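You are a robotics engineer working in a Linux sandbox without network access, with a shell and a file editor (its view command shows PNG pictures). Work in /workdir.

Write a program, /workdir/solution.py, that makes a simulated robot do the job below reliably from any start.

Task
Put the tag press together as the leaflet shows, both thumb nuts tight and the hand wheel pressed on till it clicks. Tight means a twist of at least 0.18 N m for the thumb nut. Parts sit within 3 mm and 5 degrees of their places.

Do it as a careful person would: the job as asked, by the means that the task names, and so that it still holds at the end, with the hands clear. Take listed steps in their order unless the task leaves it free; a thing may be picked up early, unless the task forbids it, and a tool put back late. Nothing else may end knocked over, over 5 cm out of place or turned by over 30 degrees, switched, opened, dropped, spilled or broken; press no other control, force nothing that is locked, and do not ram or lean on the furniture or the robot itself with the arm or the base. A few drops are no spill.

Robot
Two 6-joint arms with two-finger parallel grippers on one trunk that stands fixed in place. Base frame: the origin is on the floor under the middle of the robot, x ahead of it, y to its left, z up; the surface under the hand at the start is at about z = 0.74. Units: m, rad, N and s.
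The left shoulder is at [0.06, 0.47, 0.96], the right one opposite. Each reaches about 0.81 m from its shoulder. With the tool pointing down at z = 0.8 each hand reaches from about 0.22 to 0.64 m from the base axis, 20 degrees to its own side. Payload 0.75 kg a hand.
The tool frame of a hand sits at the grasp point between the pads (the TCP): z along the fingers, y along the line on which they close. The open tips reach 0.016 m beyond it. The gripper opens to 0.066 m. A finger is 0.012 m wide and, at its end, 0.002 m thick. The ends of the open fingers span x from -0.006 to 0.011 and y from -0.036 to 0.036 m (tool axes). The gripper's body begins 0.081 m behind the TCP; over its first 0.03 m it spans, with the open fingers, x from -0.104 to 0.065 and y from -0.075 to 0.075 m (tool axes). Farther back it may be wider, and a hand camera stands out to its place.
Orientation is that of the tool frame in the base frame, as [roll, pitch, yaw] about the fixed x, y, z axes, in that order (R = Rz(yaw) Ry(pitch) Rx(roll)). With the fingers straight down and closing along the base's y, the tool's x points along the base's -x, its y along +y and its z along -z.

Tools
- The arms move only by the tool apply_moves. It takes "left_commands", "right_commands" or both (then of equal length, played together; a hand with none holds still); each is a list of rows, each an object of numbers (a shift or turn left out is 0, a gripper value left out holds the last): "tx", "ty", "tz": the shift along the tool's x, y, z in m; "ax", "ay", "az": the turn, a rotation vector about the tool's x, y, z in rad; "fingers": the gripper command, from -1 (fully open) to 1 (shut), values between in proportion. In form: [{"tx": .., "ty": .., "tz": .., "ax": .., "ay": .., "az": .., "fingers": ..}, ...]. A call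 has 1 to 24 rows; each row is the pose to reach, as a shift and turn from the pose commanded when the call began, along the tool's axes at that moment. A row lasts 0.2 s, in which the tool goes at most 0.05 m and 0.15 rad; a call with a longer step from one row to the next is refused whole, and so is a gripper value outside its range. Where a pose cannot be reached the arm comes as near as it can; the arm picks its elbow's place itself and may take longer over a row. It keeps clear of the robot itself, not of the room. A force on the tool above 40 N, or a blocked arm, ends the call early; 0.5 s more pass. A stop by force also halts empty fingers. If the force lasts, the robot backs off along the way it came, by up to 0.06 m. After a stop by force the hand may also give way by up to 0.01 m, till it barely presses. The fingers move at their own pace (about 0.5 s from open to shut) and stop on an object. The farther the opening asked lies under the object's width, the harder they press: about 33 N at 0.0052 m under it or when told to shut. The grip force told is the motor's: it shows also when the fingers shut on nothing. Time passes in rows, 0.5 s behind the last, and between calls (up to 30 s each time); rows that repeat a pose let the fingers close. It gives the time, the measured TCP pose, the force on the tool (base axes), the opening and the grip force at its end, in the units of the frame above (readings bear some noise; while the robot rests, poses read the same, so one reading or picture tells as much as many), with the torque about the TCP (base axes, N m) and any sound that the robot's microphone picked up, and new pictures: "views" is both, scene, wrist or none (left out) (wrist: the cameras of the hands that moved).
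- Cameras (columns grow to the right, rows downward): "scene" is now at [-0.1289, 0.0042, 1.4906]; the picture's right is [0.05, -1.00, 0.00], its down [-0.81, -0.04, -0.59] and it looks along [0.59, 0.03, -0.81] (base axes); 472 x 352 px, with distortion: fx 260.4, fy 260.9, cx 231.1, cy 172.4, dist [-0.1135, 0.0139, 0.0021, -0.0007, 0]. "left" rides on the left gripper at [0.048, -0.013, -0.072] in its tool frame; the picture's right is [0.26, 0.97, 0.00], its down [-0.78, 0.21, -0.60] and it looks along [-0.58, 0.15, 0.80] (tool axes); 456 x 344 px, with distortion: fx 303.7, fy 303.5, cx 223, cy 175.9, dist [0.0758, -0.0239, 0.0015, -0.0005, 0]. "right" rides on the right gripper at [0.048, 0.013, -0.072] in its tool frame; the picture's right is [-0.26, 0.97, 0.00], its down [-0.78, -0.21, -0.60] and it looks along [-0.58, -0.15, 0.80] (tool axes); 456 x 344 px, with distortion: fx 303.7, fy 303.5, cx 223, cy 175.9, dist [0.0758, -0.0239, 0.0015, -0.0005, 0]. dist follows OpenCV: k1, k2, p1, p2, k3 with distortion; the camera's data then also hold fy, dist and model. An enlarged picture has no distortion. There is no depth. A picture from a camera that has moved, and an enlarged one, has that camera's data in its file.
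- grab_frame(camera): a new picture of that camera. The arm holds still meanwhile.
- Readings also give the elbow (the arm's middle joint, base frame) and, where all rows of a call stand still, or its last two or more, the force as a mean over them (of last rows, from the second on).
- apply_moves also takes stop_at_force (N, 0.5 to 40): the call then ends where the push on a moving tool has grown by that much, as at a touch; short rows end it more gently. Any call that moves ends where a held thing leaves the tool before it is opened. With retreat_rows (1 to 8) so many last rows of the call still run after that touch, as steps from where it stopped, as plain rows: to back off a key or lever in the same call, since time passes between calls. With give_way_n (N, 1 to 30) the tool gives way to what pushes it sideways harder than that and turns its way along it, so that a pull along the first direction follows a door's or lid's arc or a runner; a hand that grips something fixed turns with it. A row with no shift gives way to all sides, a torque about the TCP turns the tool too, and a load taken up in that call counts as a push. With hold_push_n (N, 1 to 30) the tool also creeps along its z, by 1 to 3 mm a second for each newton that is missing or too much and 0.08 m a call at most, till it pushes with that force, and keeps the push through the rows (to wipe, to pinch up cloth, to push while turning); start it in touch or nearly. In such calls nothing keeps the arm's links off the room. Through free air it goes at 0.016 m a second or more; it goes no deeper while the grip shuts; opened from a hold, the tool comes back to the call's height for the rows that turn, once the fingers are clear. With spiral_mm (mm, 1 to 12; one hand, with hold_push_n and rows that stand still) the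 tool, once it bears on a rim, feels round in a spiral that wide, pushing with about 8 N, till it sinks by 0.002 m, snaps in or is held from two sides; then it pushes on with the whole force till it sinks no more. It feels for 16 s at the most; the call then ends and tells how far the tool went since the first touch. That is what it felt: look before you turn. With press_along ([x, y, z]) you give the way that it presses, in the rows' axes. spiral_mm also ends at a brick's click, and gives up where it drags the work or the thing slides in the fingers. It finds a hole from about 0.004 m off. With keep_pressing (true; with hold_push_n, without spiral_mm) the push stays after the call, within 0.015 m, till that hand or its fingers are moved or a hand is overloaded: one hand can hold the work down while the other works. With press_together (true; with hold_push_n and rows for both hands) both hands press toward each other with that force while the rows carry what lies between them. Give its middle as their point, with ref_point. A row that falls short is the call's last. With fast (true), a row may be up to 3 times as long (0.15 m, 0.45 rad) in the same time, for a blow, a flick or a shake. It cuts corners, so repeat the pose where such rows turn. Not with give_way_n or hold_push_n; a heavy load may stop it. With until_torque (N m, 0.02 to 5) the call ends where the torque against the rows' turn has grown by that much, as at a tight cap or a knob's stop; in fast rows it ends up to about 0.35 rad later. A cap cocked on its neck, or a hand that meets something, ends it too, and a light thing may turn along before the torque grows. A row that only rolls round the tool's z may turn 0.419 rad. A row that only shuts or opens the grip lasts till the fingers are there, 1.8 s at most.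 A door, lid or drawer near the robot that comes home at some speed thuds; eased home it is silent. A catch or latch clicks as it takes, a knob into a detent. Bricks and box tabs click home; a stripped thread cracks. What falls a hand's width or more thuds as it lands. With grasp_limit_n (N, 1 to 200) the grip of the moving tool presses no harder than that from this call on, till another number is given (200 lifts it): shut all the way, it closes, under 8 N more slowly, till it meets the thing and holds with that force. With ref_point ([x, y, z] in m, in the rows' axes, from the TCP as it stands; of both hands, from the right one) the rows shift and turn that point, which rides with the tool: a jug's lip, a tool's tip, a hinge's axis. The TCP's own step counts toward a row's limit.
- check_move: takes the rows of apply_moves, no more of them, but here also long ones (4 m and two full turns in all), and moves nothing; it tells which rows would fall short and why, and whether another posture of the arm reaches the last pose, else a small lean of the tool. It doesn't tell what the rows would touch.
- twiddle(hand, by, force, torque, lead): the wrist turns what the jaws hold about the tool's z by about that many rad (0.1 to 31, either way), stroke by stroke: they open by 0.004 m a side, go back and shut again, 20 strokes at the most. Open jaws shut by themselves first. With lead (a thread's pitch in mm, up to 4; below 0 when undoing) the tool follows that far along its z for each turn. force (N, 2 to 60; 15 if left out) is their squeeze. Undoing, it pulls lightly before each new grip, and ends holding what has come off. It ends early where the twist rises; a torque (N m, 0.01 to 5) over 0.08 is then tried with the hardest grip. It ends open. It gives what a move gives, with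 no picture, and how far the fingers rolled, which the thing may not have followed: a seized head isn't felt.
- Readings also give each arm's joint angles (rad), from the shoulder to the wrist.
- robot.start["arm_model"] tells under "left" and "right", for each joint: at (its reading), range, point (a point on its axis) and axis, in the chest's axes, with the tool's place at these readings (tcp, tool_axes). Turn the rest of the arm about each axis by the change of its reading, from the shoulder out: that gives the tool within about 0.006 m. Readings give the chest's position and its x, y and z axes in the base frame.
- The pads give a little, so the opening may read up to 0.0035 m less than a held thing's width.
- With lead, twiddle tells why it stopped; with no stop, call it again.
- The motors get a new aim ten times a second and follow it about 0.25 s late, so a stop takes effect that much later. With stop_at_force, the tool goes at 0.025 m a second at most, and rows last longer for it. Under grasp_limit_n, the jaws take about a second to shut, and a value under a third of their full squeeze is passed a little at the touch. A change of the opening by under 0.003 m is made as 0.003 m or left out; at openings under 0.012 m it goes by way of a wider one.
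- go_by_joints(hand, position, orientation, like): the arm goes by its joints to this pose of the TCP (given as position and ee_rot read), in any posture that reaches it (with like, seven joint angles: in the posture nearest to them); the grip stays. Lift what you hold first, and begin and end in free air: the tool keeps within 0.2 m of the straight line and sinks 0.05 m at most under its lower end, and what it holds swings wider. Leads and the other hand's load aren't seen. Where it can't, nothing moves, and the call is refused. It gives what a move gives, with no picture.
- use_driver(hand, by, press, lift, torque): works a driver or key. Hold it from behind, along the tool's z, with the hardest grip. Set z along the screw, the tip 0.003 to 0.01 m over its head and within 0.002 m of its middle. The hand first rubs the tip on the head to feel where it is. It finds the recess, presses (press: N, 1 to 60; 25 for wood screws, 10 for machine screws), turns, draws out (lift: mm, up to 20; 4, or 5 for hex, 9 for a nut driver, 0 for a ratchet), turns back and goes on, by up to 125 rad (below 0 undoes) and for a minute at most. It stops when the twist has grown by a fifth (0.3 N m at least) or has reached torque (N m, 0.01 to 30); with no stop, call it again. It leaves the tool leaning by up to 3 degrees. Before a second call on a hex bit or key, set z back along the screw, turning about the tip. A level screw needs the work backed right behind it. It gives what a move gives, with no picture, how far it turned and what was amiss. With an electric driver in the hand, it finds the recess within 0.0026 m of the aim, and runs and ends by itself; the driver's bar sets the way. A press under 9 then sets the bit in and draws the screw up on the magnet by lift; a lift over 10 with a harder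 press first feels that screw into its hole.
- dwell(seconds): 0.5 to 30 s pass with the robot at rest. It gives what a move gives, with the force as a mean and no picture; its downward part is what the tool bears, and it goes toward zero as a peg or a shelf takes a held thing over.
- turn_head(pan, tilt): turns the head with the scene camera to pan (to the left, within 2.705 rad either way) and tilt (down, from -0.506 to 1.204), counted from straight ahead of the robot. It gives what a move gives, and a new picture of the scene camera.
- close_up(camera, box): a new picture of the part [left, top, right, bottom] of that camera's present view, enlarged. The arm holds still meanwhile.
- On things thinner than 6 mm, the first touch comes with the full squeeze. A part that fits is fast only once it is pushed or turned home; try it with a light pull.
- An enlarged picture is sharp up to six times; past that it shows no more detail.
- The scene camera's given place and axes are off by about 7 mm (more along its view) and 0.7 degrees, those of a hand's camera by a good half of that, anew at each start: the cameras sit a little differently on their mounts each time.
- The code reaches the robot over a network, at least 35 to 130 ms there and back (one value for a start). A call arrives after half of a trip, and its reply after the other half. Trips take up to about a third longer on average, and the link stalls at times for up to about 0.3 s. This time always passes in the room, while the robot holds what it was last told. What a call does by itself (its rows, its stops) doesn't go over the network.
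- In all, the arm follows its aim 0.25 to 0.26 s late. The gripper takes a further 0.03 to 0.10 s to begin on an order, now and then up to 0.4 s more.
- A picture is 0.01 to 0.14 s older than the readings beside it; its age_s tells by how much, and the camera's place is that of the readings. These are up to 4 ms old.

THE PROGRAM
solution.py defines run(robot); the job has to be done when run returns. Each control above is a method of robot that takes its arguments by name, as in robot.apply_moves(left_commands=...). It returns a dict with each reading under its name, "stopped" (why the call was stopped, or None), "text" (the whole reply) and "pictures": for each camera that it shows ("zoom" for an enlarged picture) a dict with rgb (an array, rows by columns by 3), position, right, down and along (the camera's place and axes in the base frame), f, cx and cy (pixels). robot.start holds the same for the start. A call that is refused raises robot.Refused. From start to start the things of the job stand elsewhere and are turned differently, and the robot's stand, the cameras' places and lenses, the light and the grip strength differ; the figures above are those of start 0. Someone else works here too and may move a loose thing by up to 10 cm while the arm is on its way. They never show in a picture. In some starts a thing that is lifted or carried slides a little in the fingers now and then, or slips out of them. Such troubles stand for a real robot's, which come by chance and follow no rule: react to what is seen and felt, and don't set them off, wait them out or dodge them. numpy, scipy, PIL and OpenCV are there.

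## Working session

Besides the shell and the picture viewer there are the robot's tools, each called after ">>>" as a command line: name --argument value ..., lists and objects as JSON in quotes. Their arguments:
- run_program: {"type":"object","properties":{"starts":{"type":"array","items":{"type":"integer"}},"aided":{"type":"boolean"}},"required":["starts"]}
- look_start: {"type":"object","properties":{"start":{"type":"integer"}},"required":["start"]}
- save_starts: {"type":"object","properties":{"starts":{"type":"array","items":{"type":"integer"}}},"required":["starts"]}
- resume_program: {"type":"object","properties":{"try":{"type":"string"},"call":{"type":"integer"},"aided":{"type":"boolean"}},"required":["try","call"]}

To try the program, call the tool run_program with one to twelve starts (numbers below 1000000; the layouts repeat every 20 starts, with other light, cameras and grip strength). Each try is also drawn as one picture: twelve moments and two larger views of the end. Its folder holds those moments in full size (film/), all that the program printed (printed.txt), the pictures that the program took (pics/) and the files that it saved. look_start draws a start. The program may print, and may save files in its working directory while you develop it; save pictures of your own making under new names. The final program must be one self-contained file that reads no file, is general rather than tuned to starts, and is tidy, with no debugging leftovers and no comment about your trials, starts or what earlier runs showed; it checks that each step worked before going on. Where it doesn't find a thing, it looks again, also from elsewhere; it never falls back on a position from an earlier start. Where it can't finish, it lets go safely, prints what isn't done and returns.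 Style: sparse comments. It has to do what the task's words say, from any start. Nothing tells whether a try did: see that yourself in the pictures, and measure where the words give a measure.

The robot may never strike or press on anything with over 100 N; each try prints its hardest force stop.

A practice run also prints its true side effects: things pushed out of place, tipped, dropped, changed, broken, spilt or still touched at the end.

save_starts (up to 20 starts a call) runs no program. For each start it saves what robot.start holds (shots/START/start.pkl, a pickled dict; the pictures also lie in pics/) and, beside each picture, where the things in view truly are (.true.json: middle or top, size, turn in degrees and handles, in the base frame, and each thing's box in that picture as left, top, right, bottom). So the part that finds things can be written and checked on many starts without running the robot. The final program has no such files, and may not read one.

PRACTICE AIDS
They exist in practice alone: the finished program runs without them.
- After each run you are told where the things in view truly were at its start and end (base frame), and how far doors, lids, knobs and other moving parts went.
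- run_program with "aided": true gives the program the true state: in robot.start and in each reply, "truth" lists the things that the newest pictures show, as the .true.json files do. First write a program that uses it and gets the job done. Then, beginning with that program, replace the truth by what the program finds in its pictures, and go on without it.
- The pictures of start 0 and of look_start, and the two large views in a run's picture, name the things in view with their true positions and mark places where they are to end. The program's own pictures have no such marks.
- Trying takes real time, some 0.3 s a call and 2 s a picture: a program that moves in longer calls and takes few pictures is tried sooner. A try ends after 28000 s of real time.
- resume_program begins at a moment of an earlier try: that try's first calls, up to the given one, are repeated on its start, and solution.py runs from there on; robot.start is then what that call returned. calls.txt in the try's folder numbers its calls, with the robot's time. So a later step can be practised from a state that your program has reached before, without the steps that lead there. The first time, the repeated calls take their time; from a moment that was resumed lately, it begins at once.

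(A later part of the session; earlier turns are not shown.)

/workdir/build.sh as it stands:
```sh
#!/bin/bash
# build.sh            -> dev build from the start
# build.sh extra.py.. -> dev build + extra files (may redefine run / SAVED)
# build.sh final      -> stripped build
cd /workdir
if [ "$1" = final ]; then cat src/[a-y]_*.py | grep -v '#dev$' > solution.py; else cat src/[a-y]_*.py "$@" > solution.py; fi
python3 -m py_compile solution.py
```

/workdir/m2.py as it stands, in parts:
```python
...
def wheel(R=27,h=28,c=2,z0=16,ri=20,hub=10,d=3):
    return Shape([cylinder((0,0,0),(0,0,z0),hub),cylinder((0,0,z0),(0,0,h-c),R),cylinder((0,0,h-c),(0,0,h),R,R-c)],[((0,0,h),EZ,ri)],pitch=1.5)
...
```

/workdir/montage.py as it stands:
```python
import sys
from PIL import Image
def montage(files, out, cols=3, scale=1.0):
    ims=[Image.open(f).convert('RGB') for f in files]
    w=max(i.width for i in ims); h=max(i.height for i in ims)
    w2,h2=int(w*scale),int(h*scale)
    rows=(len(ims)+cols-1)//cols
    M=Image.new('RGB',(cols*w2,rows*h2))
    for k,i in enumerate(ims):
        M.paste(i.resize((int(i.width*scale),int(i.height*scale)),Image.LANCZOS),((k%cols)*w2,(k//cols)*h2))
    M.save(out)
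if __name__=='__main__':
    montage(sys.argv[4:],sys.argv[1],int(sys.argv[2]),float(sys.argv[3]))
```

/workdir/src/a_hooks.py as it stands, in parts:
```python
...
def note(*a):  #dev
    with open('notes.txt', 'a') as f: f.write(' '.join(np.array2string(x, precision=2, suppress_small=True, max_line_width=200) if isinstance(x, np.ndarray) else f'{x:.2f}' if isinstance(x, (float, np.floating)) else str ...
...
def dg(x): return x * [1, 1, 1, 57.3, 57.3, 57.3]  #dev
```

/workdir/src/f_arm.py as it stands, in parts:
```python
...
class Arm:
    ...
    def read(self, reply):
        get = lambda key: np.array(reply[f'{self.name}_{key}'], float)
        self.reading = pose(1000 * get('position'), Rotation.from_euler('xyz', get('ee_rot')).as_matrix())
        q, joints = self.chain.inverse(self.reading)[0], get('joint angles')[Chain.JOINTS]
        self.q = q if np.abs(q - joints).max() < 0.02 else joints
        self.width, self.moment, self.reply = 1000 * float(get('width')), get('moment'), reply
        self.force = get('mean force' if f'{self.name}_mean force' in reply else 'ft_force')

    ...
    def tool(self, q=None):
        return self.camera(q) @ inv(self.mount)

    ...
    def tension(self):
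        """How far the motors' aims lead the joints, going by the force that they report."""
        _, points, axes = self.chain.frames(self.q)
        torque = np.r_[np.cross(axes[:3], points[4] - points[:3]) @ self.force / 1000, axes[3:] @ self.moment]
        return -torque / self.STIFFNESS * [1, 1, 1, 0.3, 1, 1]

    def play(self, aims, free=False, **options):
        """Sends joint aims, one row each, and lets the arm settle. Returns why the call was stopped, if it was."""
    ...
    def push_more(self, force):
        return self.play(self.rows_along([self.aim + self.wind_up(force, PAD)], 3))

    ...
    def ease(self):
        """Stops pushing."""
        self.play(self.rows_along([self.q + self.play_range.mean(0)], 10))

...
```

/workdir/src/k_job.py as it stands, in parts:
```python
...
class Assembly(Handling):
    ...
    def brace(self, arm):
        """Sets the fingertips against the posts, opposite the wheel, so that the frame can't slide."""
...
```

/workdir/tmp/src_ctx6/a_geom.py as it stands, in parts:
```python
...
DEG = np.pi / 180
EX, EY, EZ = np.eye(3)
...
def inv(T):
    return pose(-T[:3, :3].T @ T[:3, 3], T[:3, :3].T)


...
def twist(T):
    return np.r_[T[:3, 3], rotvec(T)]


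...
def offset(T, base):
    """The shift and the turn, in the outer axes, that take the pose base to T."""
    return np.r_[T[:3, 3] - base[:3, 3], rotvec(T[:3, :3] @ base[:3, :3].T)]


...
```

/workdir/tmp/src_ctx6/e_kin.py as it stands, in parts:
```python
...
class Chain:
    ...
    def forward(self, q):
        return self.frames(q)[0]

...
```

View /workdir/runs/033_start42/film.png

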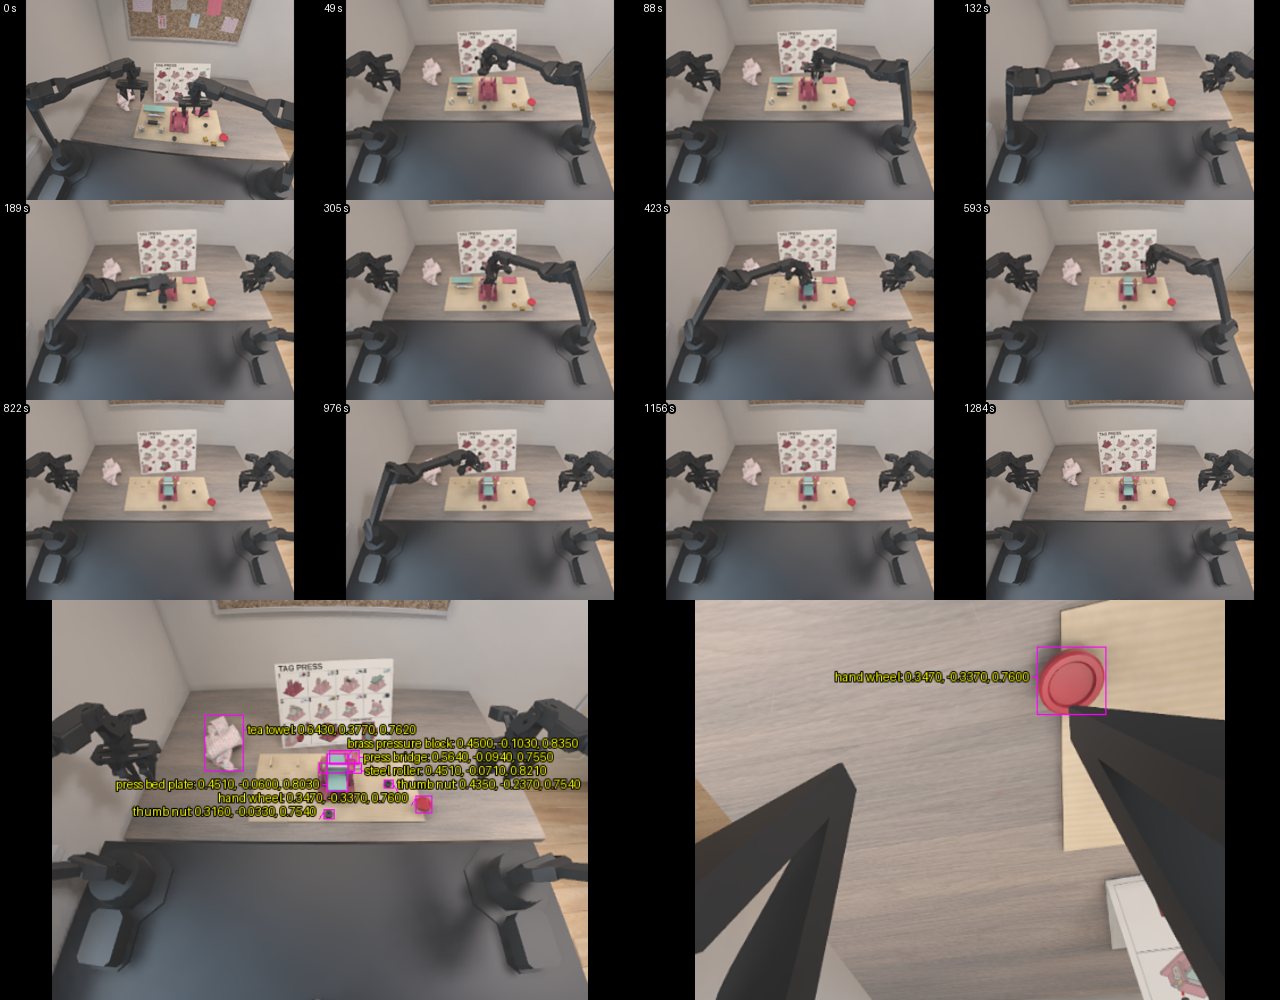

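```bash
cd /workdir && sed -n 390,440p runs/033_start42/notes.txt | grep -v survey | cut -c1-200; ls runs/033_start42/*locate.jpg | tail -14 | head -4; cat show.sh; python3 montage.py /tmp/m.png 3 0.75 runs/033_start42/s114_survey.jpg $(ls runs/033_start42/*locate.jpg | tail -14 | head -5)
```

```text
travel left [  59.69   26.36  169.96  126.73 -106.34   59.89] height 0
  [s126_sight] 0.63 385 [ 0.1  0.2  0.6 -0.1  0.1 -0.1]
PLAN bridge right 10.19 1 seat [  0.   0. 104.] grip [   0.    -30.96   11.89 -107.28 -107.28  -33.83] tool [ 107.15  -64.67   23.16 -116.68  -93.6   -29.04]
travel left [-180.51  480.17  252.2    -2.63  178.58    0.7 ] height 0
travel right [ 116.59  -63.96   90.83 -116.68  -93.6   -29.04] height 0
track 0.58 1691 [ 0.52  0.19  0.   -0.   -0.    0.01]
  [s128_sight] 0.46 250 [-0.1  0.  -1.3  0.1  0.3 -0.2]
  locate 0.83 167 other 0.74 212 True
  [s129_locate] 0.83 167 [ 2.3 -0.4 -0.8 -1.4  4.8 -0.7]
TROUBLE no grip was found for the bridge 
travel right [-178.46 -363.27  255.34   -5.91  178.76   -2.41] height 0
track 0.58 1691 [ 0.51  0.17  0.   -0.   -0.    0.02]
CHECKPOINT 364 t 672.30 cpu 161.87 07:13:12
===== a bridge is not in its place
runs/033_start42/s112_locate.jpg
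runs/033_start42/s129_locate.jpg
runs/033_start42/s144_locate.jpg
runs/033_start42/s160_locate.jpg
#!/bin/bash
# show.sh run from to [cols] [scale]
d=$(ls -d /workdir/runs/$1* | head -1); f=""
for i in $(seq $2 $3); do f="$f $(ls $d/s$(printf %03d $i)_*.jpg 2>/dev/null)"; done
python3 /workdir/montage.py /workdir/tmp/a.png ${4:-3} ${5:-0.75} $f
```

View /tmp/m.png

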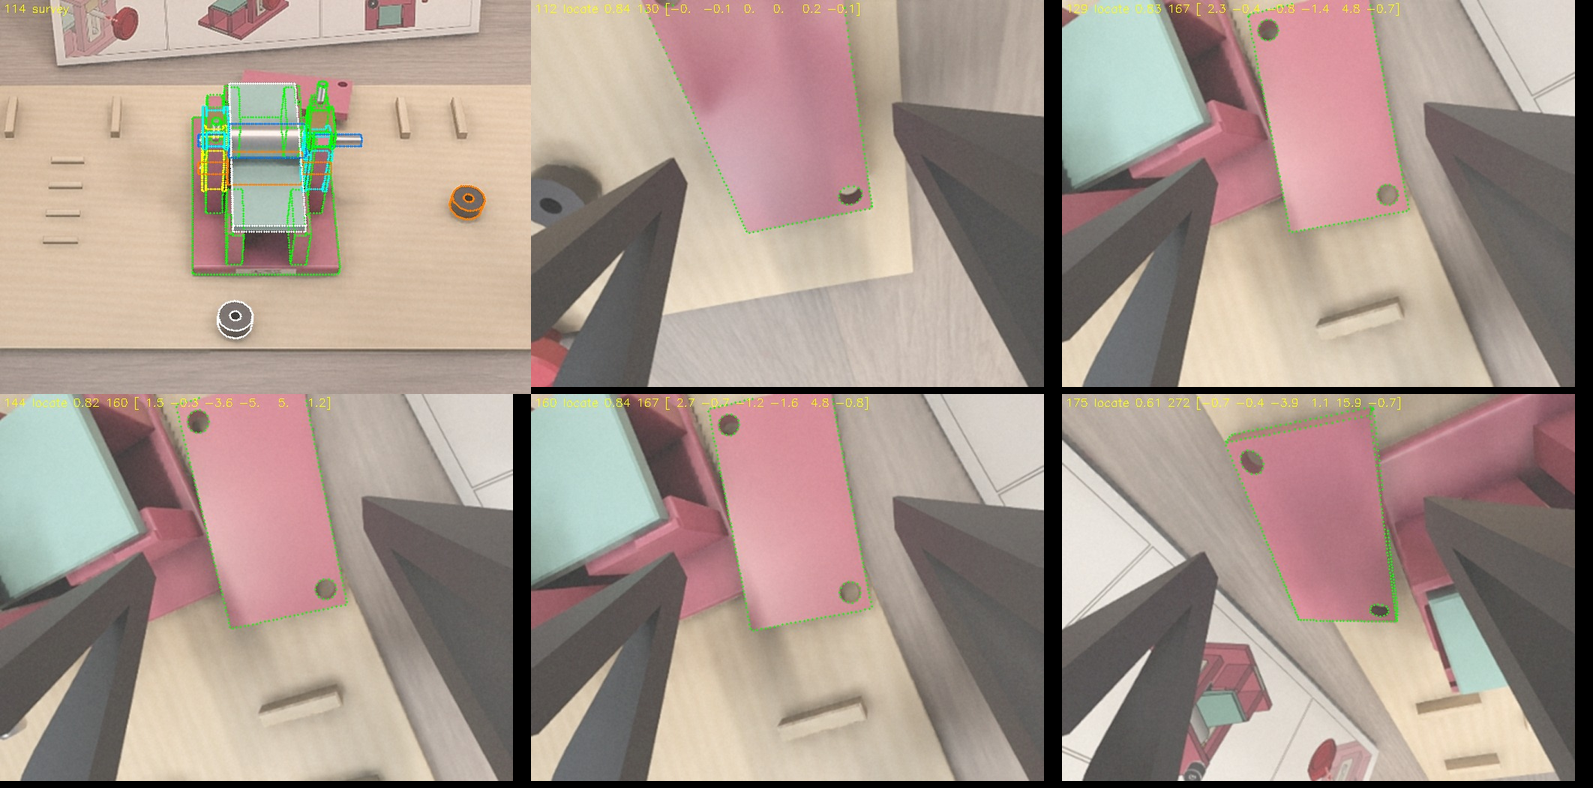

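```bash
cd /workdir && grep -B34 -A6 -m1 TROUBLE runs/033_start34/notes.txt | cut -c1-200; echo; grep -E "press|brace|track" runs/033_start34/notes.txt | tail -14 | cut -c1-160; echo; grep -E "press|brace|track" runs/033_start21/notes.txt | tail -16 | cut -c1-160
```

```text
  [s198_locate] 0.66 465 [ 0.1  0.4 -0.2  0.6 -0.2 -3.8]
  approach [ 1.59  0.97 -1.33 -0.04  0.1   0.07] [0.75 1.36 2.46]
GRASP hand wheel miss [ 1.59  0.97 -1.33 -0.04  0.1   0.07] after [ 1.37  0.98 -1.04 -0.04  0.09 -0.11] width 52.50 54 32.50
  [s199_hold] 0.67 0.67 427 [ 0.3 -0.  -0.8 -0.3  0.2  0. ]
sight_near 116.50 [-4.83  1.29  0.   -0.   22.   -0.  ]
travel right [   0.4  -128.28   81.75  -79.64   95.62   70.57] height 50
  [s200_sight] 0.66 196 [ 2.8 -3.6  1.4 -0.1 -0.3 -0.5]
travel right [   0.4  -128.28   76.75  -61.28   80.25   79.98] height 0
  [s201_hold] 0.58 0.58 427 [ 0.1 -0.  -0.1  0.1  0.2 -0. ]
    feed 18.50 False [  0.58 -20.25  -1.2   -0.22   0.34  -0.42] [-5.56 -2.32  4.41]
    feed 9.50 False [  1.29 -12.07  -0.51  -0.14   0.34  -0.27] [-6.58 -3.4   4.82]
    feed 4.50 False [  2.59 -11.66  -0.51  -0.2    0.11  -0.21] [-7.93 -7.79  6.26]
    feed 4.50 True [  2.94 -11.54  -0.59   0.    -0.3   -0.45] [ -4.45 -11.13   4.38]
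  [s202_hold] 0.58 0.58 427 [ 0.   0.  -0.  -0.1  0.1  0. ]
  held up 1 11.58 [ 2.92 -0.6 ] aimed [0. 0.]
    feed 18.50 False [  4.28 -21.7    0.48   0.2    0.03  -0.88] [-1.84 -1.21 -4.05]
    feed 18.50 True [ -1.79 -13.91   0.89  -0.05  -0.18   0.36] [ 0.54 -0.71 -4.55]
    feed 9.50 False [  0.99 -10.41   0.48  -0.01  -0.18  -0.51] [-4.59 -2.67  4.06]
    feed 4.50 False [ 0.59 -5.64 -0.04 -0.11  0.23 -0.16] [-5.02 -2.46  4.32]
    feed -2.50 False [ 0.94  0.63 -0.07 -0.12  0.23 -0.22] [-6.   -4.01  4.96]
  [s203_hold] 0.58 0.59 427 [-0. -0. -0. -0. -0. -0.]
  home 2 -0.62 [ 0.95 -0.07] aimed [0. 0.]
travel left [  0.   104.5  107.61  94.15 -94.15  49.01] height 0
  [s204_sight] 0.44 587 [ 2.   0.5 -0.1  0.2 -0.2  0.2]
brace [  0.    67.64  81.8   94.15 -94.15  49.01] [ 1.67 -1.57 -1.91  0.24  0.17  0.17] [-9.43 17.3   3.55]
  press [ 0.51  0.32 -0.09  0.01 -0.23  0.23] [-4.54 -7.95  3.7 ] [-8.66, 17.0, 3.53]
  press [ 0.51  0.42 -0.09  0.06 -0.4   0.28] [ -6.35 -11.06   5.44] [-7.78, 16.52, 3.6]
  press [ 0.52  0.33 -0.18  0.19 -0.3   0.32] [ -7.64 -15.08   6.11] [-7.03, 15.69, 3.16]
  press [ 0.51  0.43 -0.29  0.15 -0.29  0.21] [ -3.78 -17.23   3.05] [-6.64, 15.74, 3.25]
  press [ 0.51  0.63 -0.19  0.18 -0.3   0.2 ] [ -4.9  -20.37   4.52] [-5.93, 15.37, 2.58]
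  press [ 0.51  0.73 -0.09  0.19 -0.3   0.26] [ -6.16 -23.85   4.2 ] [-7.5, 17.07, 3.42]
  press [ 0.61  1.33  0.01  0.18 -0.47  0.32] [ -7.67 -26.77   4.16] [-7.51, 17.14, 3.54]
  said right ['stopped in row 5 (right hand): the arm was blocked; the commanded pose is now the measured one']
  press [ 0.71  0.94  0.02  0.2  -0.47  0.43] [ -4.19 -28.29   2.74] [-7.29, 16.97, 3.65]
TROUBLE the hand wheel did not click 
  [s205_hold] 0.58 0.57 427 [-0.1  0.   0.  -0.1  0.3  0. ]
travel left [-180.78  475.93  254.36   -1.21  177.45    1.38] height 0
travel right [ -13.71 -161.18   50.17   68.71  165.87   -0.95] height 50
  [s206_hold] 0.64 0.64 427 [ 0.   0.   0.1  0.1  0.2 -0. ]
    feed 8.85 False [ 0.41  0.46  8.73  0.11 -0.1   0.1 ] [0.96 0.3  1.94]
    feed 4.50 False [ 0.54  0.56  5.16  0.15 -0.14  0.1 ] [1.51 0.29 2.11]

  press [ 0.51  0.63 -0.19  0.18 -0.3   0.2 ] [ -4.9  -20.37   4.52] [-5.93, 15.37, 2.58]
  press [ 0.51  0.73 -0.09  0.19 -0.3   0.26] [ -6.16 -23.85   4.2 ] [-7.5, 17.07, 3.42]
  press [ 0.61  1.33  0.01  0.18 -0.47  0.32] [ -7.67 -26.77   4.16] [-7.51, 17.14, 3.54]
  press [ 0.71  0.94  0.02  0.2  -0.47  0.43] [ -4.19 -28.29   2.74] [-7.29, 16.97, 3.65]
track 0.60 1249 [ 0.48  0.64  0.   -0.   -0.    0.09]
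track 0.61 1244 [-0.   -0.01  0.   -0.   -0.    0.01]
brace [  0.    67.64  81.8   94.15 -94.15  49.01] [ 1.72 -3.13 -2.28  0.47  0.15  0.28] [-8.64 17.16  3.06]
  press [ 0.09  0.37  0.09 -0.17  0.04 -0.27] [ 2.75 -8.63 -4.17] [-4.8, 14.83, 3.73]
  press [ 0.09  0.47  0.09 -0.2  -0.14 -0.19] [  2.65 -11.58  -4.36] [-4.91, 14.76, 3.64]
  press [-0.12  0.66  0.38 -0.27 -0.26 -0.27] [ -0.29 -14.78  -2.63] [-4.22, 14.23, 3.31]
  press [-0.12  0.86  0.48 -0.25 -0.37 -0.27] [  1.46 -17.66  -4.55] [-4.1, 14.74, 3.3]
  press [-0.02  0.96  0.48 -0.27 -0.26 -0.33] [  0.4  -21.22  -4.1 ] [-4.09, 14.43, 3.09]
  press [-0.02  1.36  0.48 -0.34 -0.38 -0.23] [ -1.68 -24.11  -4.03] [-3.73, 14.56, 3.26]
  press [-0.22  2.16  0.68 -0.34 -0.38 -0.12] [ -0.34 -26.01  -3.53] [-3.35, 14.89, 2.62]

track 0.59 1637 [-0.31 -0.1   0.   -0.    0.    0.01]
track 0.59 1637 [-0.29 -0.12  0.    0.    0.    0.  ]
track 0.58 1653 [-0.43 -0.12  0.    0.    0.   -0.02]
track 0.57 1708 [-0.29  0.1   0.   -0.    0.   -0.01]
track 0.55 1392 [ 0.11  0.19  0.   -0.    0.    0.09]
track 0.59 1333 [-0.2  -0.39 -0.    0.    0.   -0.09]
track 0.44 1252 [-2.47  4.21  0.   -0.    0.   -3.13]
brace [  0.    67.64  81.8   94.15 -94.15  49.01] [ 2.45 -0.59 -2.48  0.13  0.36  0.48] [-7.4  16.63  3.08]
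  press [ 1.01  0.03  0.01  0.32  0.12 -0.09] [-4.95 -7.12  5.26] [-6.39, 16.16, 3.1]
  press [ 1.    0.23 -0.09  0.38  0.12 -0.05] [ -7.69 -11.14   5.8 ] [-5.8, 15.57, 2.94]
  press [1.09 0.44 0.02 0.44 0.18 0.05] [ -4.76 -14.03   3.93] [-5.48, 15.5, 2.69]
  press [ 1.09  0.64  0.02  0.44  0.12 -0.01] [ -7.05 -17.52   4.71] [-4.86, 15.19, 2.72]
  press [ 1.08  0.64 -0.07  0.41  0.18  0.06] [ -7.62 -20.1    4.24] [-4.74, 15.18, 2.68]
  press [ 1.38  0.85 -0.07  0.44  0.24 -0.01] [ -4.16 -23.07   0.92] [-3.99, 14.92, 2.58]
  press [ 1.46  1.16 -0.07  0.38  0.18  0.01] [ -4.81 -25.96   1.12] [-3.51, 14.6, 2.65]
  press [1.01 2.25 0.34 0.44 0.12 0.17] [ -7.38 -28.29   3.04] [-3.26, 14.5, 2.32]
```

```bash
cd /workdir && awk '/CHECKPOINT 116/,/CHECKPOINT 264/' runs/033_start35/notes.txt | grep -vE "feed|survey|lying|travel|sight|locate|approach" | cut -c1-170
```

```text
CHECKPOINT 116 t 203.80 cpu 34.29 07:01:12
===== a black roller is not in its place
PLAN black roller left 3.46 1 seat [ 0.  0. 39.] grip [   0.      2.9    10.5   127.28 -127.28    0.  ] tool [ -34.14  178.01   23.52  126.91 -127.44    0.48]
track 0.63 1599 [ 0.12 -0.14  0.    0.    0.    0.01]
GRASP black roller miss [-0.28 -0.21 -1.22  0.04 -0.04 -0.16] after [-0.17 -0.21 -1.12  0.11  0.08 -0.16] width 27.00 28 33.10
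  [s046_hold] 0.64 0.65 174 [-0.   0.2 -0.2  0.  -0.3  0.1]
  [s048_hold] 0.61 0.61 174 [-0.   0.   0.1  0.  -0.3  0.1]
  [s050_hold] 0.42 0.58 181 [-0.2 -0.  -0.7 -0.   6.7 -0.2]
  held up 1 44.54 [ 1.48 -0.12] aimed [0. 0.]
  held up 2 44.67 [ 1.93 -1.78] aimed [0. 0.]
  held up 3 44.58 [ 1.76 -0.63] aimed [0. 0.]
  [s052_hold] 0.32 0.36 179 [ 0.3  0.   0.3 -0.1  3.1 -0.5]
TROUBLE the black roller has slid in the fingers 
  [s054_hold] 0.51 0.60 185 [-0.7 -0.  -0.7 -0.   3.1 -0.1]
  [s055_hold] 0.70 0.71 184 [ 0.  0. -0.  0.  0.  0.]
track 0.62 1599 [ 0.47 -0.36 -0.   -0.   -0.   -0.07]
CHECKPOINT 184 t 326.90 cpu 57.69 07:04:51
===== a black roller is not in its place
PLAN black roller left 5.08 1 seat [ 0.  0. 39.] grip [   0.     11.47   10.88 -122.05  122.05   10.68] tool [-55.69 112.06  23.83  43.79 164.41  -3.36]
track 0.63 1599 [ 0.47 -0.37 -0.   -0.   -0.   -0.08]
GRASP black roller miss [ 1.16 -0.73  0.15 -0.08  0.26  0.14] after [ 0.81 -0.3   0.11 -0.06  0.26  0.25] width 27.00 28 32.60
  [s064_hold] 0.35 0.39 190 [-9.1  0.   0.9  0.  -1.6  0.2]
  [s066_hold] 0.43 0.69 184 [-2.8  0.2  1.1 -0.1  2.  -0.4]
  [s068_hold] 0.26 0.60 187 [-0.2 -0.  -0.1  0.   6.9  0. ]
TROUBLE the black roller has slid in the fingers 
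  [s070_hold] 0.69 0.69 186 [ 0.  0.  0. -0.  0. -0.]
  [s071_hold] 0.72 0.72 186 [-0.  -0.   0.  -0.  -0.1 -0. ]
track 0.63 1599 [ 0.52 -0.51  0.    0.    0.   -0.05]
CHECKPOINT 227 t 415.30 cpu 85.79 07:07:28
===== a black roller is not in its place
PLAN black roller left 5.87 1 seat [ 0.  0. 39.] grip [   0.      5.75    9.87 -122.05 -122.05  -10.68] tool [ -62.76  115.77   22.4  -165.71   45.96  -18.35]
track 0.62 1598 [ 0.53 -0.52  0.   -0.   -0.   -0.05]
GRASP black roller miss [-0.04  1.19 -1.01  0.11  0.06  0.07] after [ 0.63 -0.3  -1.04  0.16  0.01 -0.21] width 27.00 28 33.30
  [s078_hold] 0.70 0.70 190 [ 0.   0.1 -0.1 -0.1 -0.5  0.5]
  [s080_hold] 0.66 0.66 189 [ 0.1 -0.  -0.1  0.   0.1  0.1]
  [s082_hold] 0.47 0.47 187 [ 0.4 -0.1 -0.6  0.   0.9 -0.2]
  home 1 -0.17 [ 0.46 -0.31] aimed [0. 0.]
  [s085_inspect] 0.67 0.67 254 [ 0.6 -0.8  0.  -0.6  0.  -0. ]
  [s086_inspect] 0.67 0.67 254 [ 0.6 -0.8  0.  -0.6  0.  -0. ]
CHECKPOINT 264 t 502.80 cpu 105.79 07:09:47
```

```bash
cd /workdir && for d in runs/02[5-9]* runs/03*; do if grep -q "  press " $d/notes.txt 2>/dev/null; then echo -n "$(basename $d): "; python3 - $d/notes.txt <<'P'
import sys,re
L=[l for l in open(sys.argv[1]) if l.startswith('  press ') or 'heard' in l or 'blocked' in l or l.startswith('brace')]
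out=[];prev=None;flag=''
for l in L:
    if l.startswith('brace'):
        if prev: out.append(prev)
        prev=None;n=0;F=[]
    elif l.startswith('  press'):
        v=[float(x) for x in re.findall(r'-?\d+\.?\d*',l)]
        n+=1;F.append(-v[7]); prev=f'n={n} F={[round(f) for f in F[-3:]]} dy={v[1]} other={v[10]:.0f} {flag}'; flag=''
    else: flag='blocked' if 'blocked' in l else 'snap' if 'snap' in l else flag
out.append(prev);print(out)
P
fi; done; tail -22 runs/033_start34/notes.txt | cut -c1-200
```

```text
025_start1: ['n=5 F=[14, 16, 19] dy=2.19 other=15 snap']
027_start20: ['n=5 F=[12, 18, 16] dy=2.98 other=13 snap']
027_start23: ['n=5 F=[14, 16, 19] dy=1.53 other=13 snap']
028_start36: ['n=5 F=[12, 14, 18] dy=1.98 other=15 snap']
030_start25: ['n=4 F=[14, 16, 19] dy=2.08 other=14 snap']
030_start27: ['n=5 F=[15, 21, 22] dy=1.04 other=14 snap']
030_start53: ['n=7 F=[19, 22, 23] dy=2.68 other=15 snap']
032_start26: ['n=6 F=[18, 20, 24] dy=1.99 other=15 snap']
032_start28: ['n=5 F=[16, 19, 24] dy=1.78 other=13 snap']
032_start30: ['n=5 F=[15, 18, 19] dy=2.0 other=13 snap']
032_start37: ['n=5 F=[11, 15, 17] dy=2.1 other=15 snap']
032_start39: ['n=5 F=[17, 21, 23] dy=1.98 other=15 snap']
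032_start58: ['n=5 F=[11, 15, 18] dy=0.81 other=15 snap']
033_start21: ['n=8 F=[23, 26, 28] dy=2.25 other=14 snap']
033_start24: ['n=7 F=[21, 25, 27] dy=2.38 other=14 snap']
033_start29: ['n=6 F=[22, 23, 29] dy=2.98 other=13 snap']
033_start31: ['n=6 F=[16, 20, 25] dy=2.28 other=14 snap']
033_start32: ['n=6 F=[19, 25, 27] dy=1.3 other=14 snap']
033_start34: ['n=8 F=[24, 27, 28] dy=0.94 other=17 blocked', 'n=7 F=[21, 24, 26] dy=2.16 other=15 blocked']
033_start35: ['n=5 F=[12, 18, 21] dy=1.52 other=14 snap']
    feed 9.50 False [  0.19 -10.75   0.29  -0.04   0.37  -0.01] [-1.96 -1.56 -3.79]
    feed 4.50 False [ 0.4  -4.95 -0.23  0.22 -0.23 -0.19] [-4.94 -2.7   4.69]
    feed -2.50 False [ 0.82 -0.28 -0.24  0.06  0.16  0.13] [-6.06 -4.97  3.79]
    feed -2.50 True [ 0.72  0.12 -0.35  0.06  0.1   0.07] [ 3.88 -4.9  -4.56]
  [s216_hold] 0.55 0.55 411 [ 0.   0.   0.  -0.4 -0.2  0.1]
  [s217_sight] 0.57 157 [-0.1  0.3 -0.1  0.1  0.1  0.2]
  home 1 0.15 [ 0.47 -0.28] aimed [0. 0.]
travel left [  0.   104.5  107.61  94.15 -94.15  49.01] height 0
  [s218_sight] 0.44 599 [-0.1  0.1 -0.2  0.1  0.  -0. ]
brace [  0.    67.64  81.8   94.15 -94.15  49.01] [ 1.72 -3.13 -2.28  0.47  0.15  0.28] [-8.64 17.16  3.06]
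  press [ 0.09  0.37  0.09 -0.17  0.04 -0.27] [ 2.75 -8.63 -4.17] [-4.8, 14.83, 3.73]
  press [ 0.09  0.47  0.09 -0.2  -0.14 -0.19] [  2.65 -11.58  -4.36] [-4.91, 14.76, 3.64]
  press [-0.12  0.66  0.38 -0.27 -0.26 -0.27] [ -0.29 -14.78  -2.63] [-4.22, 14.23, 3.31]
  press [-0.12  0.86  0.48 -0.25 -0.37 -0.27] [  1.46 -17.66  -4.55] [-4.1, 14.74, 3.3]
  press [-0.02  0.96  0.48 -0.27 -0.26 -0.33] [  0.4  -21.22  -4.1 ] [-4.09, 14.43, 3.09]
  press [-0.02  1.36  0.48 -0.34 -0.38 -0.23] [ -1.68 -24.11  -4.03] [-3.73, 14.56, 3.26]
  said right ['heard: snap', 'stopped in row 5 (right hand): the arm was blocked; the commanded pose is now the measured one']
  press [-0.22  2.16  0.68 -0.34 -0.38 -0.12] [ -0.34 -26.01  -3.53] [-3.35, 14.89, 2.62]
  said right ['stopped in row 10 (right hand): the arm was blocked; the commanded pose is now the measured one']
CHECKPOINT 716 t 1331.30 cpu 152.37 07:34:57
travel left [-180.9   475.56  254.09   -1.11  177.43    1.3 ] height 0
travel right [-176.71 -364.43  252.2    -2.7   178.26   -0.24] height 25
```

```bash
cd /workdir && cat resume.sh ed.py; sed -n 695,716p runs/033_start34/calls.txt | cut -c1-200
```

```text
#!/bin/bash
# resume.sh RUN N [extra.py]
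cd /workdir; d=$(ls -d runs/$1* | head -1)
python3 -c "
import base64,zlib;print('SAVED = zlib.decompress(base64.b64decode(%r))  #dev'%base64.b64encode(zlib.compress(open('$d/ckpt_$2.pkl','rb').read())))" > tmp/saved.py
./build.sh tmp/saved.py $3; echo $d
def sub(path, pairs):
    path='/workdir/src/'+path
    s=open(path).read()
    for a,b in pairs:
        assert s.count(a)==1,(path,a,s.count(a))
        s=s.replace(a,b)
    open(path,'w').write(s)
695 1293.0 s apply_moves
696 1294.4 s apply_moves
697 1296.0 s apply_moves
698 1296.0 s grab_frame
699 1300.8 s apply_moves
700 1300.8 s grab_frame
701 1303.4 s apply_moves
702 1306.2 s apply_moves
703 1307.8 s apply_moves
704 1309.3 s apply_moves
705 1310.9 s apply_moves
706 1312.5 s apply_moves
707 1314.0 s apply_moves
708 1315.6 s apply_moves
709 1317.1 s apply_moves
710 1319.7 s apply_moves
711 1320.8 s apply_moves
712 1322.4 s apply_moves
713 1324.8 s apply_moves
714 1326.1 s apply_moves
715 1328.5 s apply_moves
716 1331.3 s apply_moves
```

```bash
cd /workdir && cat > exp/w9.py <<'E'
def _log(tag, arm, other, start):
    r = arm.reply
    lead = twist(inv(arm.chain.forward(arm.q)) @ arm.chain.forward(arm.aim))
    note(tag, dg(offset(arm.tool(), start)), 'ft', np.array(r[f'{arm.name}_ft_force']), 'mean', r.get(f'{arm.name}_mean force'), 'lead', dg(lead), (arm.aim - arm.q) / DEG, 'other', r[f'{other.name}_ft_force'])
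def press_on(self, arm, wheel):
    other = next(a for a in self.arms if a is not arm)
    arm.busy, arm.heard = True, ''
    self.brace(other)
    start = arm.tool()
    def rebase(): arm.aim = arm.q + arm.tension()
    def relax():
        for _ in range(2):
            rebase(); arm.ease(); _log('ease', arm, other, start)
    for _ in range(4):
        arm.push_more(3 * EY); _log('more', arm, other, start)
    for f in (12, 16, 20, 25, 30, 30):
        arm.play([arm.aim] * 6, hold_push_n=f); rebase(); _log(f'hold {f}', arm, other, start)
    arm.play([arm.aim]); _log('still', arm, other, start)
    relax()
    for _ in range(14):
        s = arm.push_more(3 * EY); _log('more', arm, other, start)
        if s or -arm.force[1] > 36: break
    arm.read(self.robot.dwell(seconds=0.5)); rebase(); _log('dwell', arm, other, start)
    relax()
    wheel.fast = True
    other.play([other.aim]); other.ease()
Assembly.press_on = press_on
E
./resume.sh 033_start34 673 exp/w9.py
```

```text
runs/033_start34
```

>>> resume_program --try "033_start34" --call 673

```text
start 34: the program ran to its end; ended at 1381 s after 76 calls; force stops 1, the hardest at 40 N; side effects: none; picture: runs/034_start34/film.png
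truly, at the start (base frame, m): forked bearing middle [0.362, 0.072, 0.772], turned -58.0 degrees; brass pressure block middle [0.296, -0.224, 0.755], turned 107.0 degrees; forked bearing middle [0.345, 0.125, 0.772], turned -90.0 degrees; brass pressure block middle [0.466, -0.182, 0.755], turned 114.0 degrees; black roller middle [0.415, 0.115, 0.76], turned 0.0 degrees; steel roller middle [0.475, 0.104, 0.76], turned 1.0 degrees; press bed plate middle [0.54, 0.122, 0.76], turned 0.0 degrees; press bridge middle [0.538, -0.22, 0.76], turned -90.0 degrees; thumb nut middle [0.343, -0.308, 0.754], turned -168.0 degrees; thumb nut middle [0.312, -0.122, 0.754], turned -89.0 degrees; hand wheel middle [0.411, -0.311, 0.76], turned 6.0 degrees; tag press frame middle [0.45, -0.06, 0.807], turned -90.0 degrees; tag press board middle [0.44, -0.06, 0.748], turned -90.0 degrees; tag press leaflet middle [0.713, -0.071, 0.873], turned -94.0 degrees
truly, at the end (base frame, m): forked bearing middle [0.459, -0.089, 0.796], turned -86.0 degrees; brass pressure block middle [0.458, -0.089, 0.835], turned 94.0 degrees; forked bearing middle [0.453, -0.003, 0.796], turned -86.0 degrees; brass pressure block middle [0.453, -0.003, 0.835], turned 94.0 degrees; black roller middle [0.456, -0.047, 0.785], turned 4.0 degrees; steel roller middle [0.457, -0.056, 0.821], turned 4.0 degrees; press bed plate middle [0.456, -0.046, 0.803], turned 94.0 degrees; press bridge middle [0.456, -0.047, 0.85], turned -86.0 degrees; thumb nut middle [0.433, -0.005, 0.862], turned 98.0 degrees; thumb nut middle [0.478, -0.088, 0.862], turned -122.0 degrees; hand wheel middle [0.462, -0.129, 0.819], turned 9.0 degrees; tea towel middle [0.643, 0.377, 0.762], its own corners [[0.779, 0.391,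 0.741], [0.659, 0.439, 0.741], [0.516, 0.293, 0.741], [0.623, 0.43, 0.77]], 20% lying open
The press is assembled.
```

```bash
cd /workdir && ./build.sh && sed -n '/^brace/,$p' runs/034_start34/notes.txt | cut -c1-290
```

```text
brace [  0.    67.64  81.8   94.15 -94.15  49.01] [ 0.93 -2.07 -1.54  0.2   0.22  0.02] [-9.63 17.71  2.95]
more [ 0.1   0.51 -0.2   0.14 -0.01 -0.02] ft [ -6.4 -11.2   5.9] mean [-6.32, -11.87, 5.26] lead [ 4.79 12.02 19.36 -2.49  0.78 -0.25] [ 2.76  0.31 -0.66  0.07 -0.21  0.03] other [-8.1, 15.8, 3.3]
more [ 0.2   0.51 -0.3   0.11 -0.   -0.02] ft [ -2.1 -15.1   2.8] mean [-2.7, -14.66, 3.67] lead [ 6.1  18.71 27.39 -3.63  1.04 -0.33] [ 3.96  0.24 -0.67  0.12 -0.2   0.  ] other [-7.6, 17.1, 3.1]
more [ 0.2   0.51 -0.4   0.15 -0.06 -0.08] ft [ -4.7 -18.4   4.1] mean [-5.08, -18.28, 5.31] lead [ 7.43 24.46 34.54 -4.7   1.35 -0.36] [ 5.03  0.23 -0.84  0.05 -0.23  0.13] other [-8.1, 16.6, 2.5]
more [ 0.2   0.71 -0.4   0.19 -0.07  0.03] ft [ -7.3 -21.3   5.2] mean [-7.38, -21.32, 5.03] lead [ 7.28 28.89 40.94 -5.5   1.49 -0.67] [ 5.95  0.11 -1.01  0.15 -0.3   0.06] other [-6.9, 16.1, 3.3]
hold 12 [-0.1   0.72 -0.3   0.25 -0.13  0.08] ft [ -0.6 -14.3   1.2] mean [-1.79, -16.23, 2.52] lead [ 4.98 26.51 33.41 -5.18  0.8  -0.75] [ 4.9   0.06 -0.6  -0.06  0.54 -0.35] other [-5.4, 15.7, 2.4]
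hold 16 [ 0.2   0.82 -0.3   0.26 -0.13  0.02] ft [ -4.6 -18.4   3.2] mean [-3.82, -18.21, 3.0] lead [ 5.04 26.69 36.78 -5.18  1.11 -0.59] [ 5.33 -0.01 -0.87  0.08  0.05  0.11] other [-5.3, 15.3, 2.4]
hold 20 [ 0.4   1.01 -0.4   0.23 -0.13 -0.09] ft [ -8.4 -24.    5.3] mean [-7.32, -22.84, 4.65] lead [ 5.18 31.77 44.61 -6.25  1.27 -0.98] [ 6.43  0.   -1.32  0.12  0.01  0.11] other [-5.2, 14.7, 2.2]
hold 25 [ 0.6   1.31 -0.5   0.24 -0.01 -0.09] ft [-14.2 -29.7   9.1] mean [-12.78, -28.47, 7.44] lead [ 6.01 36.68 53.57 -7.3   1.61 -1.33] [ 7.67  0.08 -1.95  0.15 -0.25  0.27] other [-4.4, 15.6, 1.4]
  said right ['stopped in row 5 (right hand): the force on the tool passed its limit at 40 N (the readings are from after the stop); the commanded pose is now the measured one']
hold 30 [ 0.71  1.13 -0.38  0.31  0.1   0.12] ft [-0.1 -0.1 -1.6] mean [-14.77, -31.83, 9.06] lead [ 7.24 42.37 59.38 -8.51  1.67 -1.59] [ 8.55  0.19 -2.18 -0.01  0.09  0.1 ] other [-1.0, 1.1, -0.9]
hold 30 [10.82  8.61 -0.08  0.11  0.4  -1.47] ft [-21.2 -31.5  11.6] mean [-13.82, -19.48, 7.77] lead [ 4.74 18.51 34.97 -3.59  1.38 -0.84] [ 4.77  0.25 -1.72  0.48 -1.16  0.4 ] other [-0.7, 4.9, 1.0]
still [11.12  8.91 -0.08  0.12  0.4  -1.53] ft [-20.4 -31.1  10.5] mean [-20.02, -30.58, 11.15] lead [ 5.67 24.99 42.92 -4.81  1.61 -1.13] [ 5.9   0.25 -2.03  0.39 -1.12  0.39] other [-0.7, 5.3, 2.0]
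ease [10.2   7.83 -0.29  0.69  1.39 -2.01] ft [0.4 6.3 0.6] mean [-0.13, 5.78, 0.51] lead [ 0.63 -5.86 -8.01  0.89  0.49 -0.38] [-1.17  0.03 -0.07 -0.75 -0.47 -0.22] other [-0.2, 3.1, 0.5]
ease [10.7   6.73  0.3   0.83  1.43 -2.37] ft [-3.   0.6 -0.7] mean [-1.43, 0.47, -1.12] lead [-1.87 -0.28  0.48 -0.23  0.1  -0.25] [-0.02 -0.15 -0.29 -0.31 -0.04  0.21] other [-1.4, 2.7, -0.4]
more [10.7   6.63  0.3   0.83  1.43 -2.37] ft [-1.6 -3.6 -1.1] mean [-1.26, -2.56, -1.2] lead [-1.3   4.32  6.46 -1.06  0.32 -0.38] [ 0.83 -0.25 -0.36 -0.32 -0.06  0.21] other [-1.0, 4.2, 1.0]
more [10.7   6.83  0.3   0.83  1.43 -2.37] ft [-2.8 -5.   0. ] mean [-3.49, -5.93, 0.22] lead [-0.55  8.72 12.25 -1.9   0.53 -0.54] [ 1.65 -0.29 -0.51 -0.36 -0.05  0.2 ] other [-0.3, 3.6, 0.4]
more [10.8   6.93  0.4   0.83  1.43 -2.37] ft [-5.1 -8.5 -0.2] mean [-4.11, -8.87, -0.03] lead [-0.1  13.3  18.24 -2.76  0.72 -0.76] [ 2.49 -0.36 -0.66 -0.39 -0.04  0.18] other [-1.5, 4.4, 0.4]
more [10.89  7.12  0.39  0.8   1.43 -2.48] ft [ -3.5 -12.5  -0.6] mean [-3.76, -12.76, -0.5] lead [ 0.57 19.36 25.22 -3.92  0.96 -0.96] [ 3.5  -0.43 -0.86 -0.54  0.04  0.22] other [-0.5, 4.2, 0.7]
more [11.    7.53  0.4   0.8   1.32 -2.31] ft [ -5.7 -16.3  -0.4] mean [-5.08, -15.61, -0.85] lead [ 0.28 24.34 31.57 -4.72  1.07 -1.18] [ 4.42 -0.62 -0.93 -0.41  0.    0.18] other [-1.6, 4.5, 1.6]
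more [11.    7.83  0.4   0.76  1.44 -2.25] ft [ -3.5 -18.2  -1.6] mean [-3.76, -17.58, -1.43] lead [ 0.64 29.26 37.28 -5.55  1.2  -1.52] [ 5.26 -0.71 -1.04 -0.37  0.04 -0.  ] other [-1.2, 4.1, 0.6]
more [10.99  8.31  0.59  0.69  1.39 -2.41] ft [ -2.9 -20.2  -1.9] mean [-2.9, -19.88, -2.29] lead [ 1.1  34.79 42.5  -6.6   1.37 -1.64] [ 6.05 -0.76 -1.23 -0.59  0.2   0.11] other [-2.1, 5.1, 1.5]
more [10.99  8.71  0.69  0.69  1.27 -2.35] ft [ -0.7 -22.9  -2. ] mean [-1.5, -23.83, -2.04] lead [ 2.8  41.77 49.22 -7.65  1.64 -1.6 ] [ 7.12 -0.84 -1.2  -0.59  0.2   0.16] other [-1.0, 5.7, 1.3]
more [11.18  9.21  0.89  0.72  1.15 -2.47] ft [ -0.3 -26.4  -3.2] mean [-0.76, -25.94, -2.35] lead [ 4.5  48.38 54.72 -8.72  1.95 -1.53] [ 8.03 -0.88 -1.25 -0.8   0.26  0.31] other [-1.6, 5.8, 2.4]
  said right ['stopped in row 4 (right hand): the arm was blocked; the commanded pose is now the measured one']
more [11.5   8.32  0.9   0.63  1.16 -2.23] ft [ 0.2 -2.   0.7] mean None lead [ 2.09  3.47  4.35 -0.57  0.23  0.  ] [ 0.65  0.1  -0.01  0.02 -0.03 -0.1 ] other [-2.4, 2.4, 0.1]
dwell [11.4   8.32  0.8   0.63  1.16 -2.23] ft [ 0.4 -1.2 -0.5] mean [0.43, -1.3, -0.52] lead [ 0.16  2.07  3.24 -0.33  0.15 -0.07] [ 0.45 -0.09 -0.03  0.05 -0.12  0.02] other [-2.4, 0.8, -0.1]
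ease [11.4   8.32  0.9   0.66  1.05 -2.23] ft [ 0.3 -0.9 -0.8] mean [0.65, -0.59, -0.59] lead [-0.99  0.87  1.35 -0.19 -0.01 -0.  ] [ 0.17 -0.12 -0.05 -0.    0.01  0.16] other [-2.4, 2.0, 0.2]
ease [11.4   8.22  0.9   0.66  1.05 -2.29] ft [-2.  -0.9  0.2] mean [-2.62, -0.26, -0.23] lead [-2.39 -0.42  0.46 -0.1  -0.12 -0.28] [-0.01 -0.16 -0.21 -0.04  0.04  0.08] other [-1.8, 1.4, -1.3]
CHECKPOINT 740 t 1361.20 cpu 8.90 08:20:02
travel left [-180.9   475.53  253.62   -1.17  177.5     1.24] height 0
travel right [-176.23 -364.04  250.92   -2.81  178.54   -0.04] height 0
```

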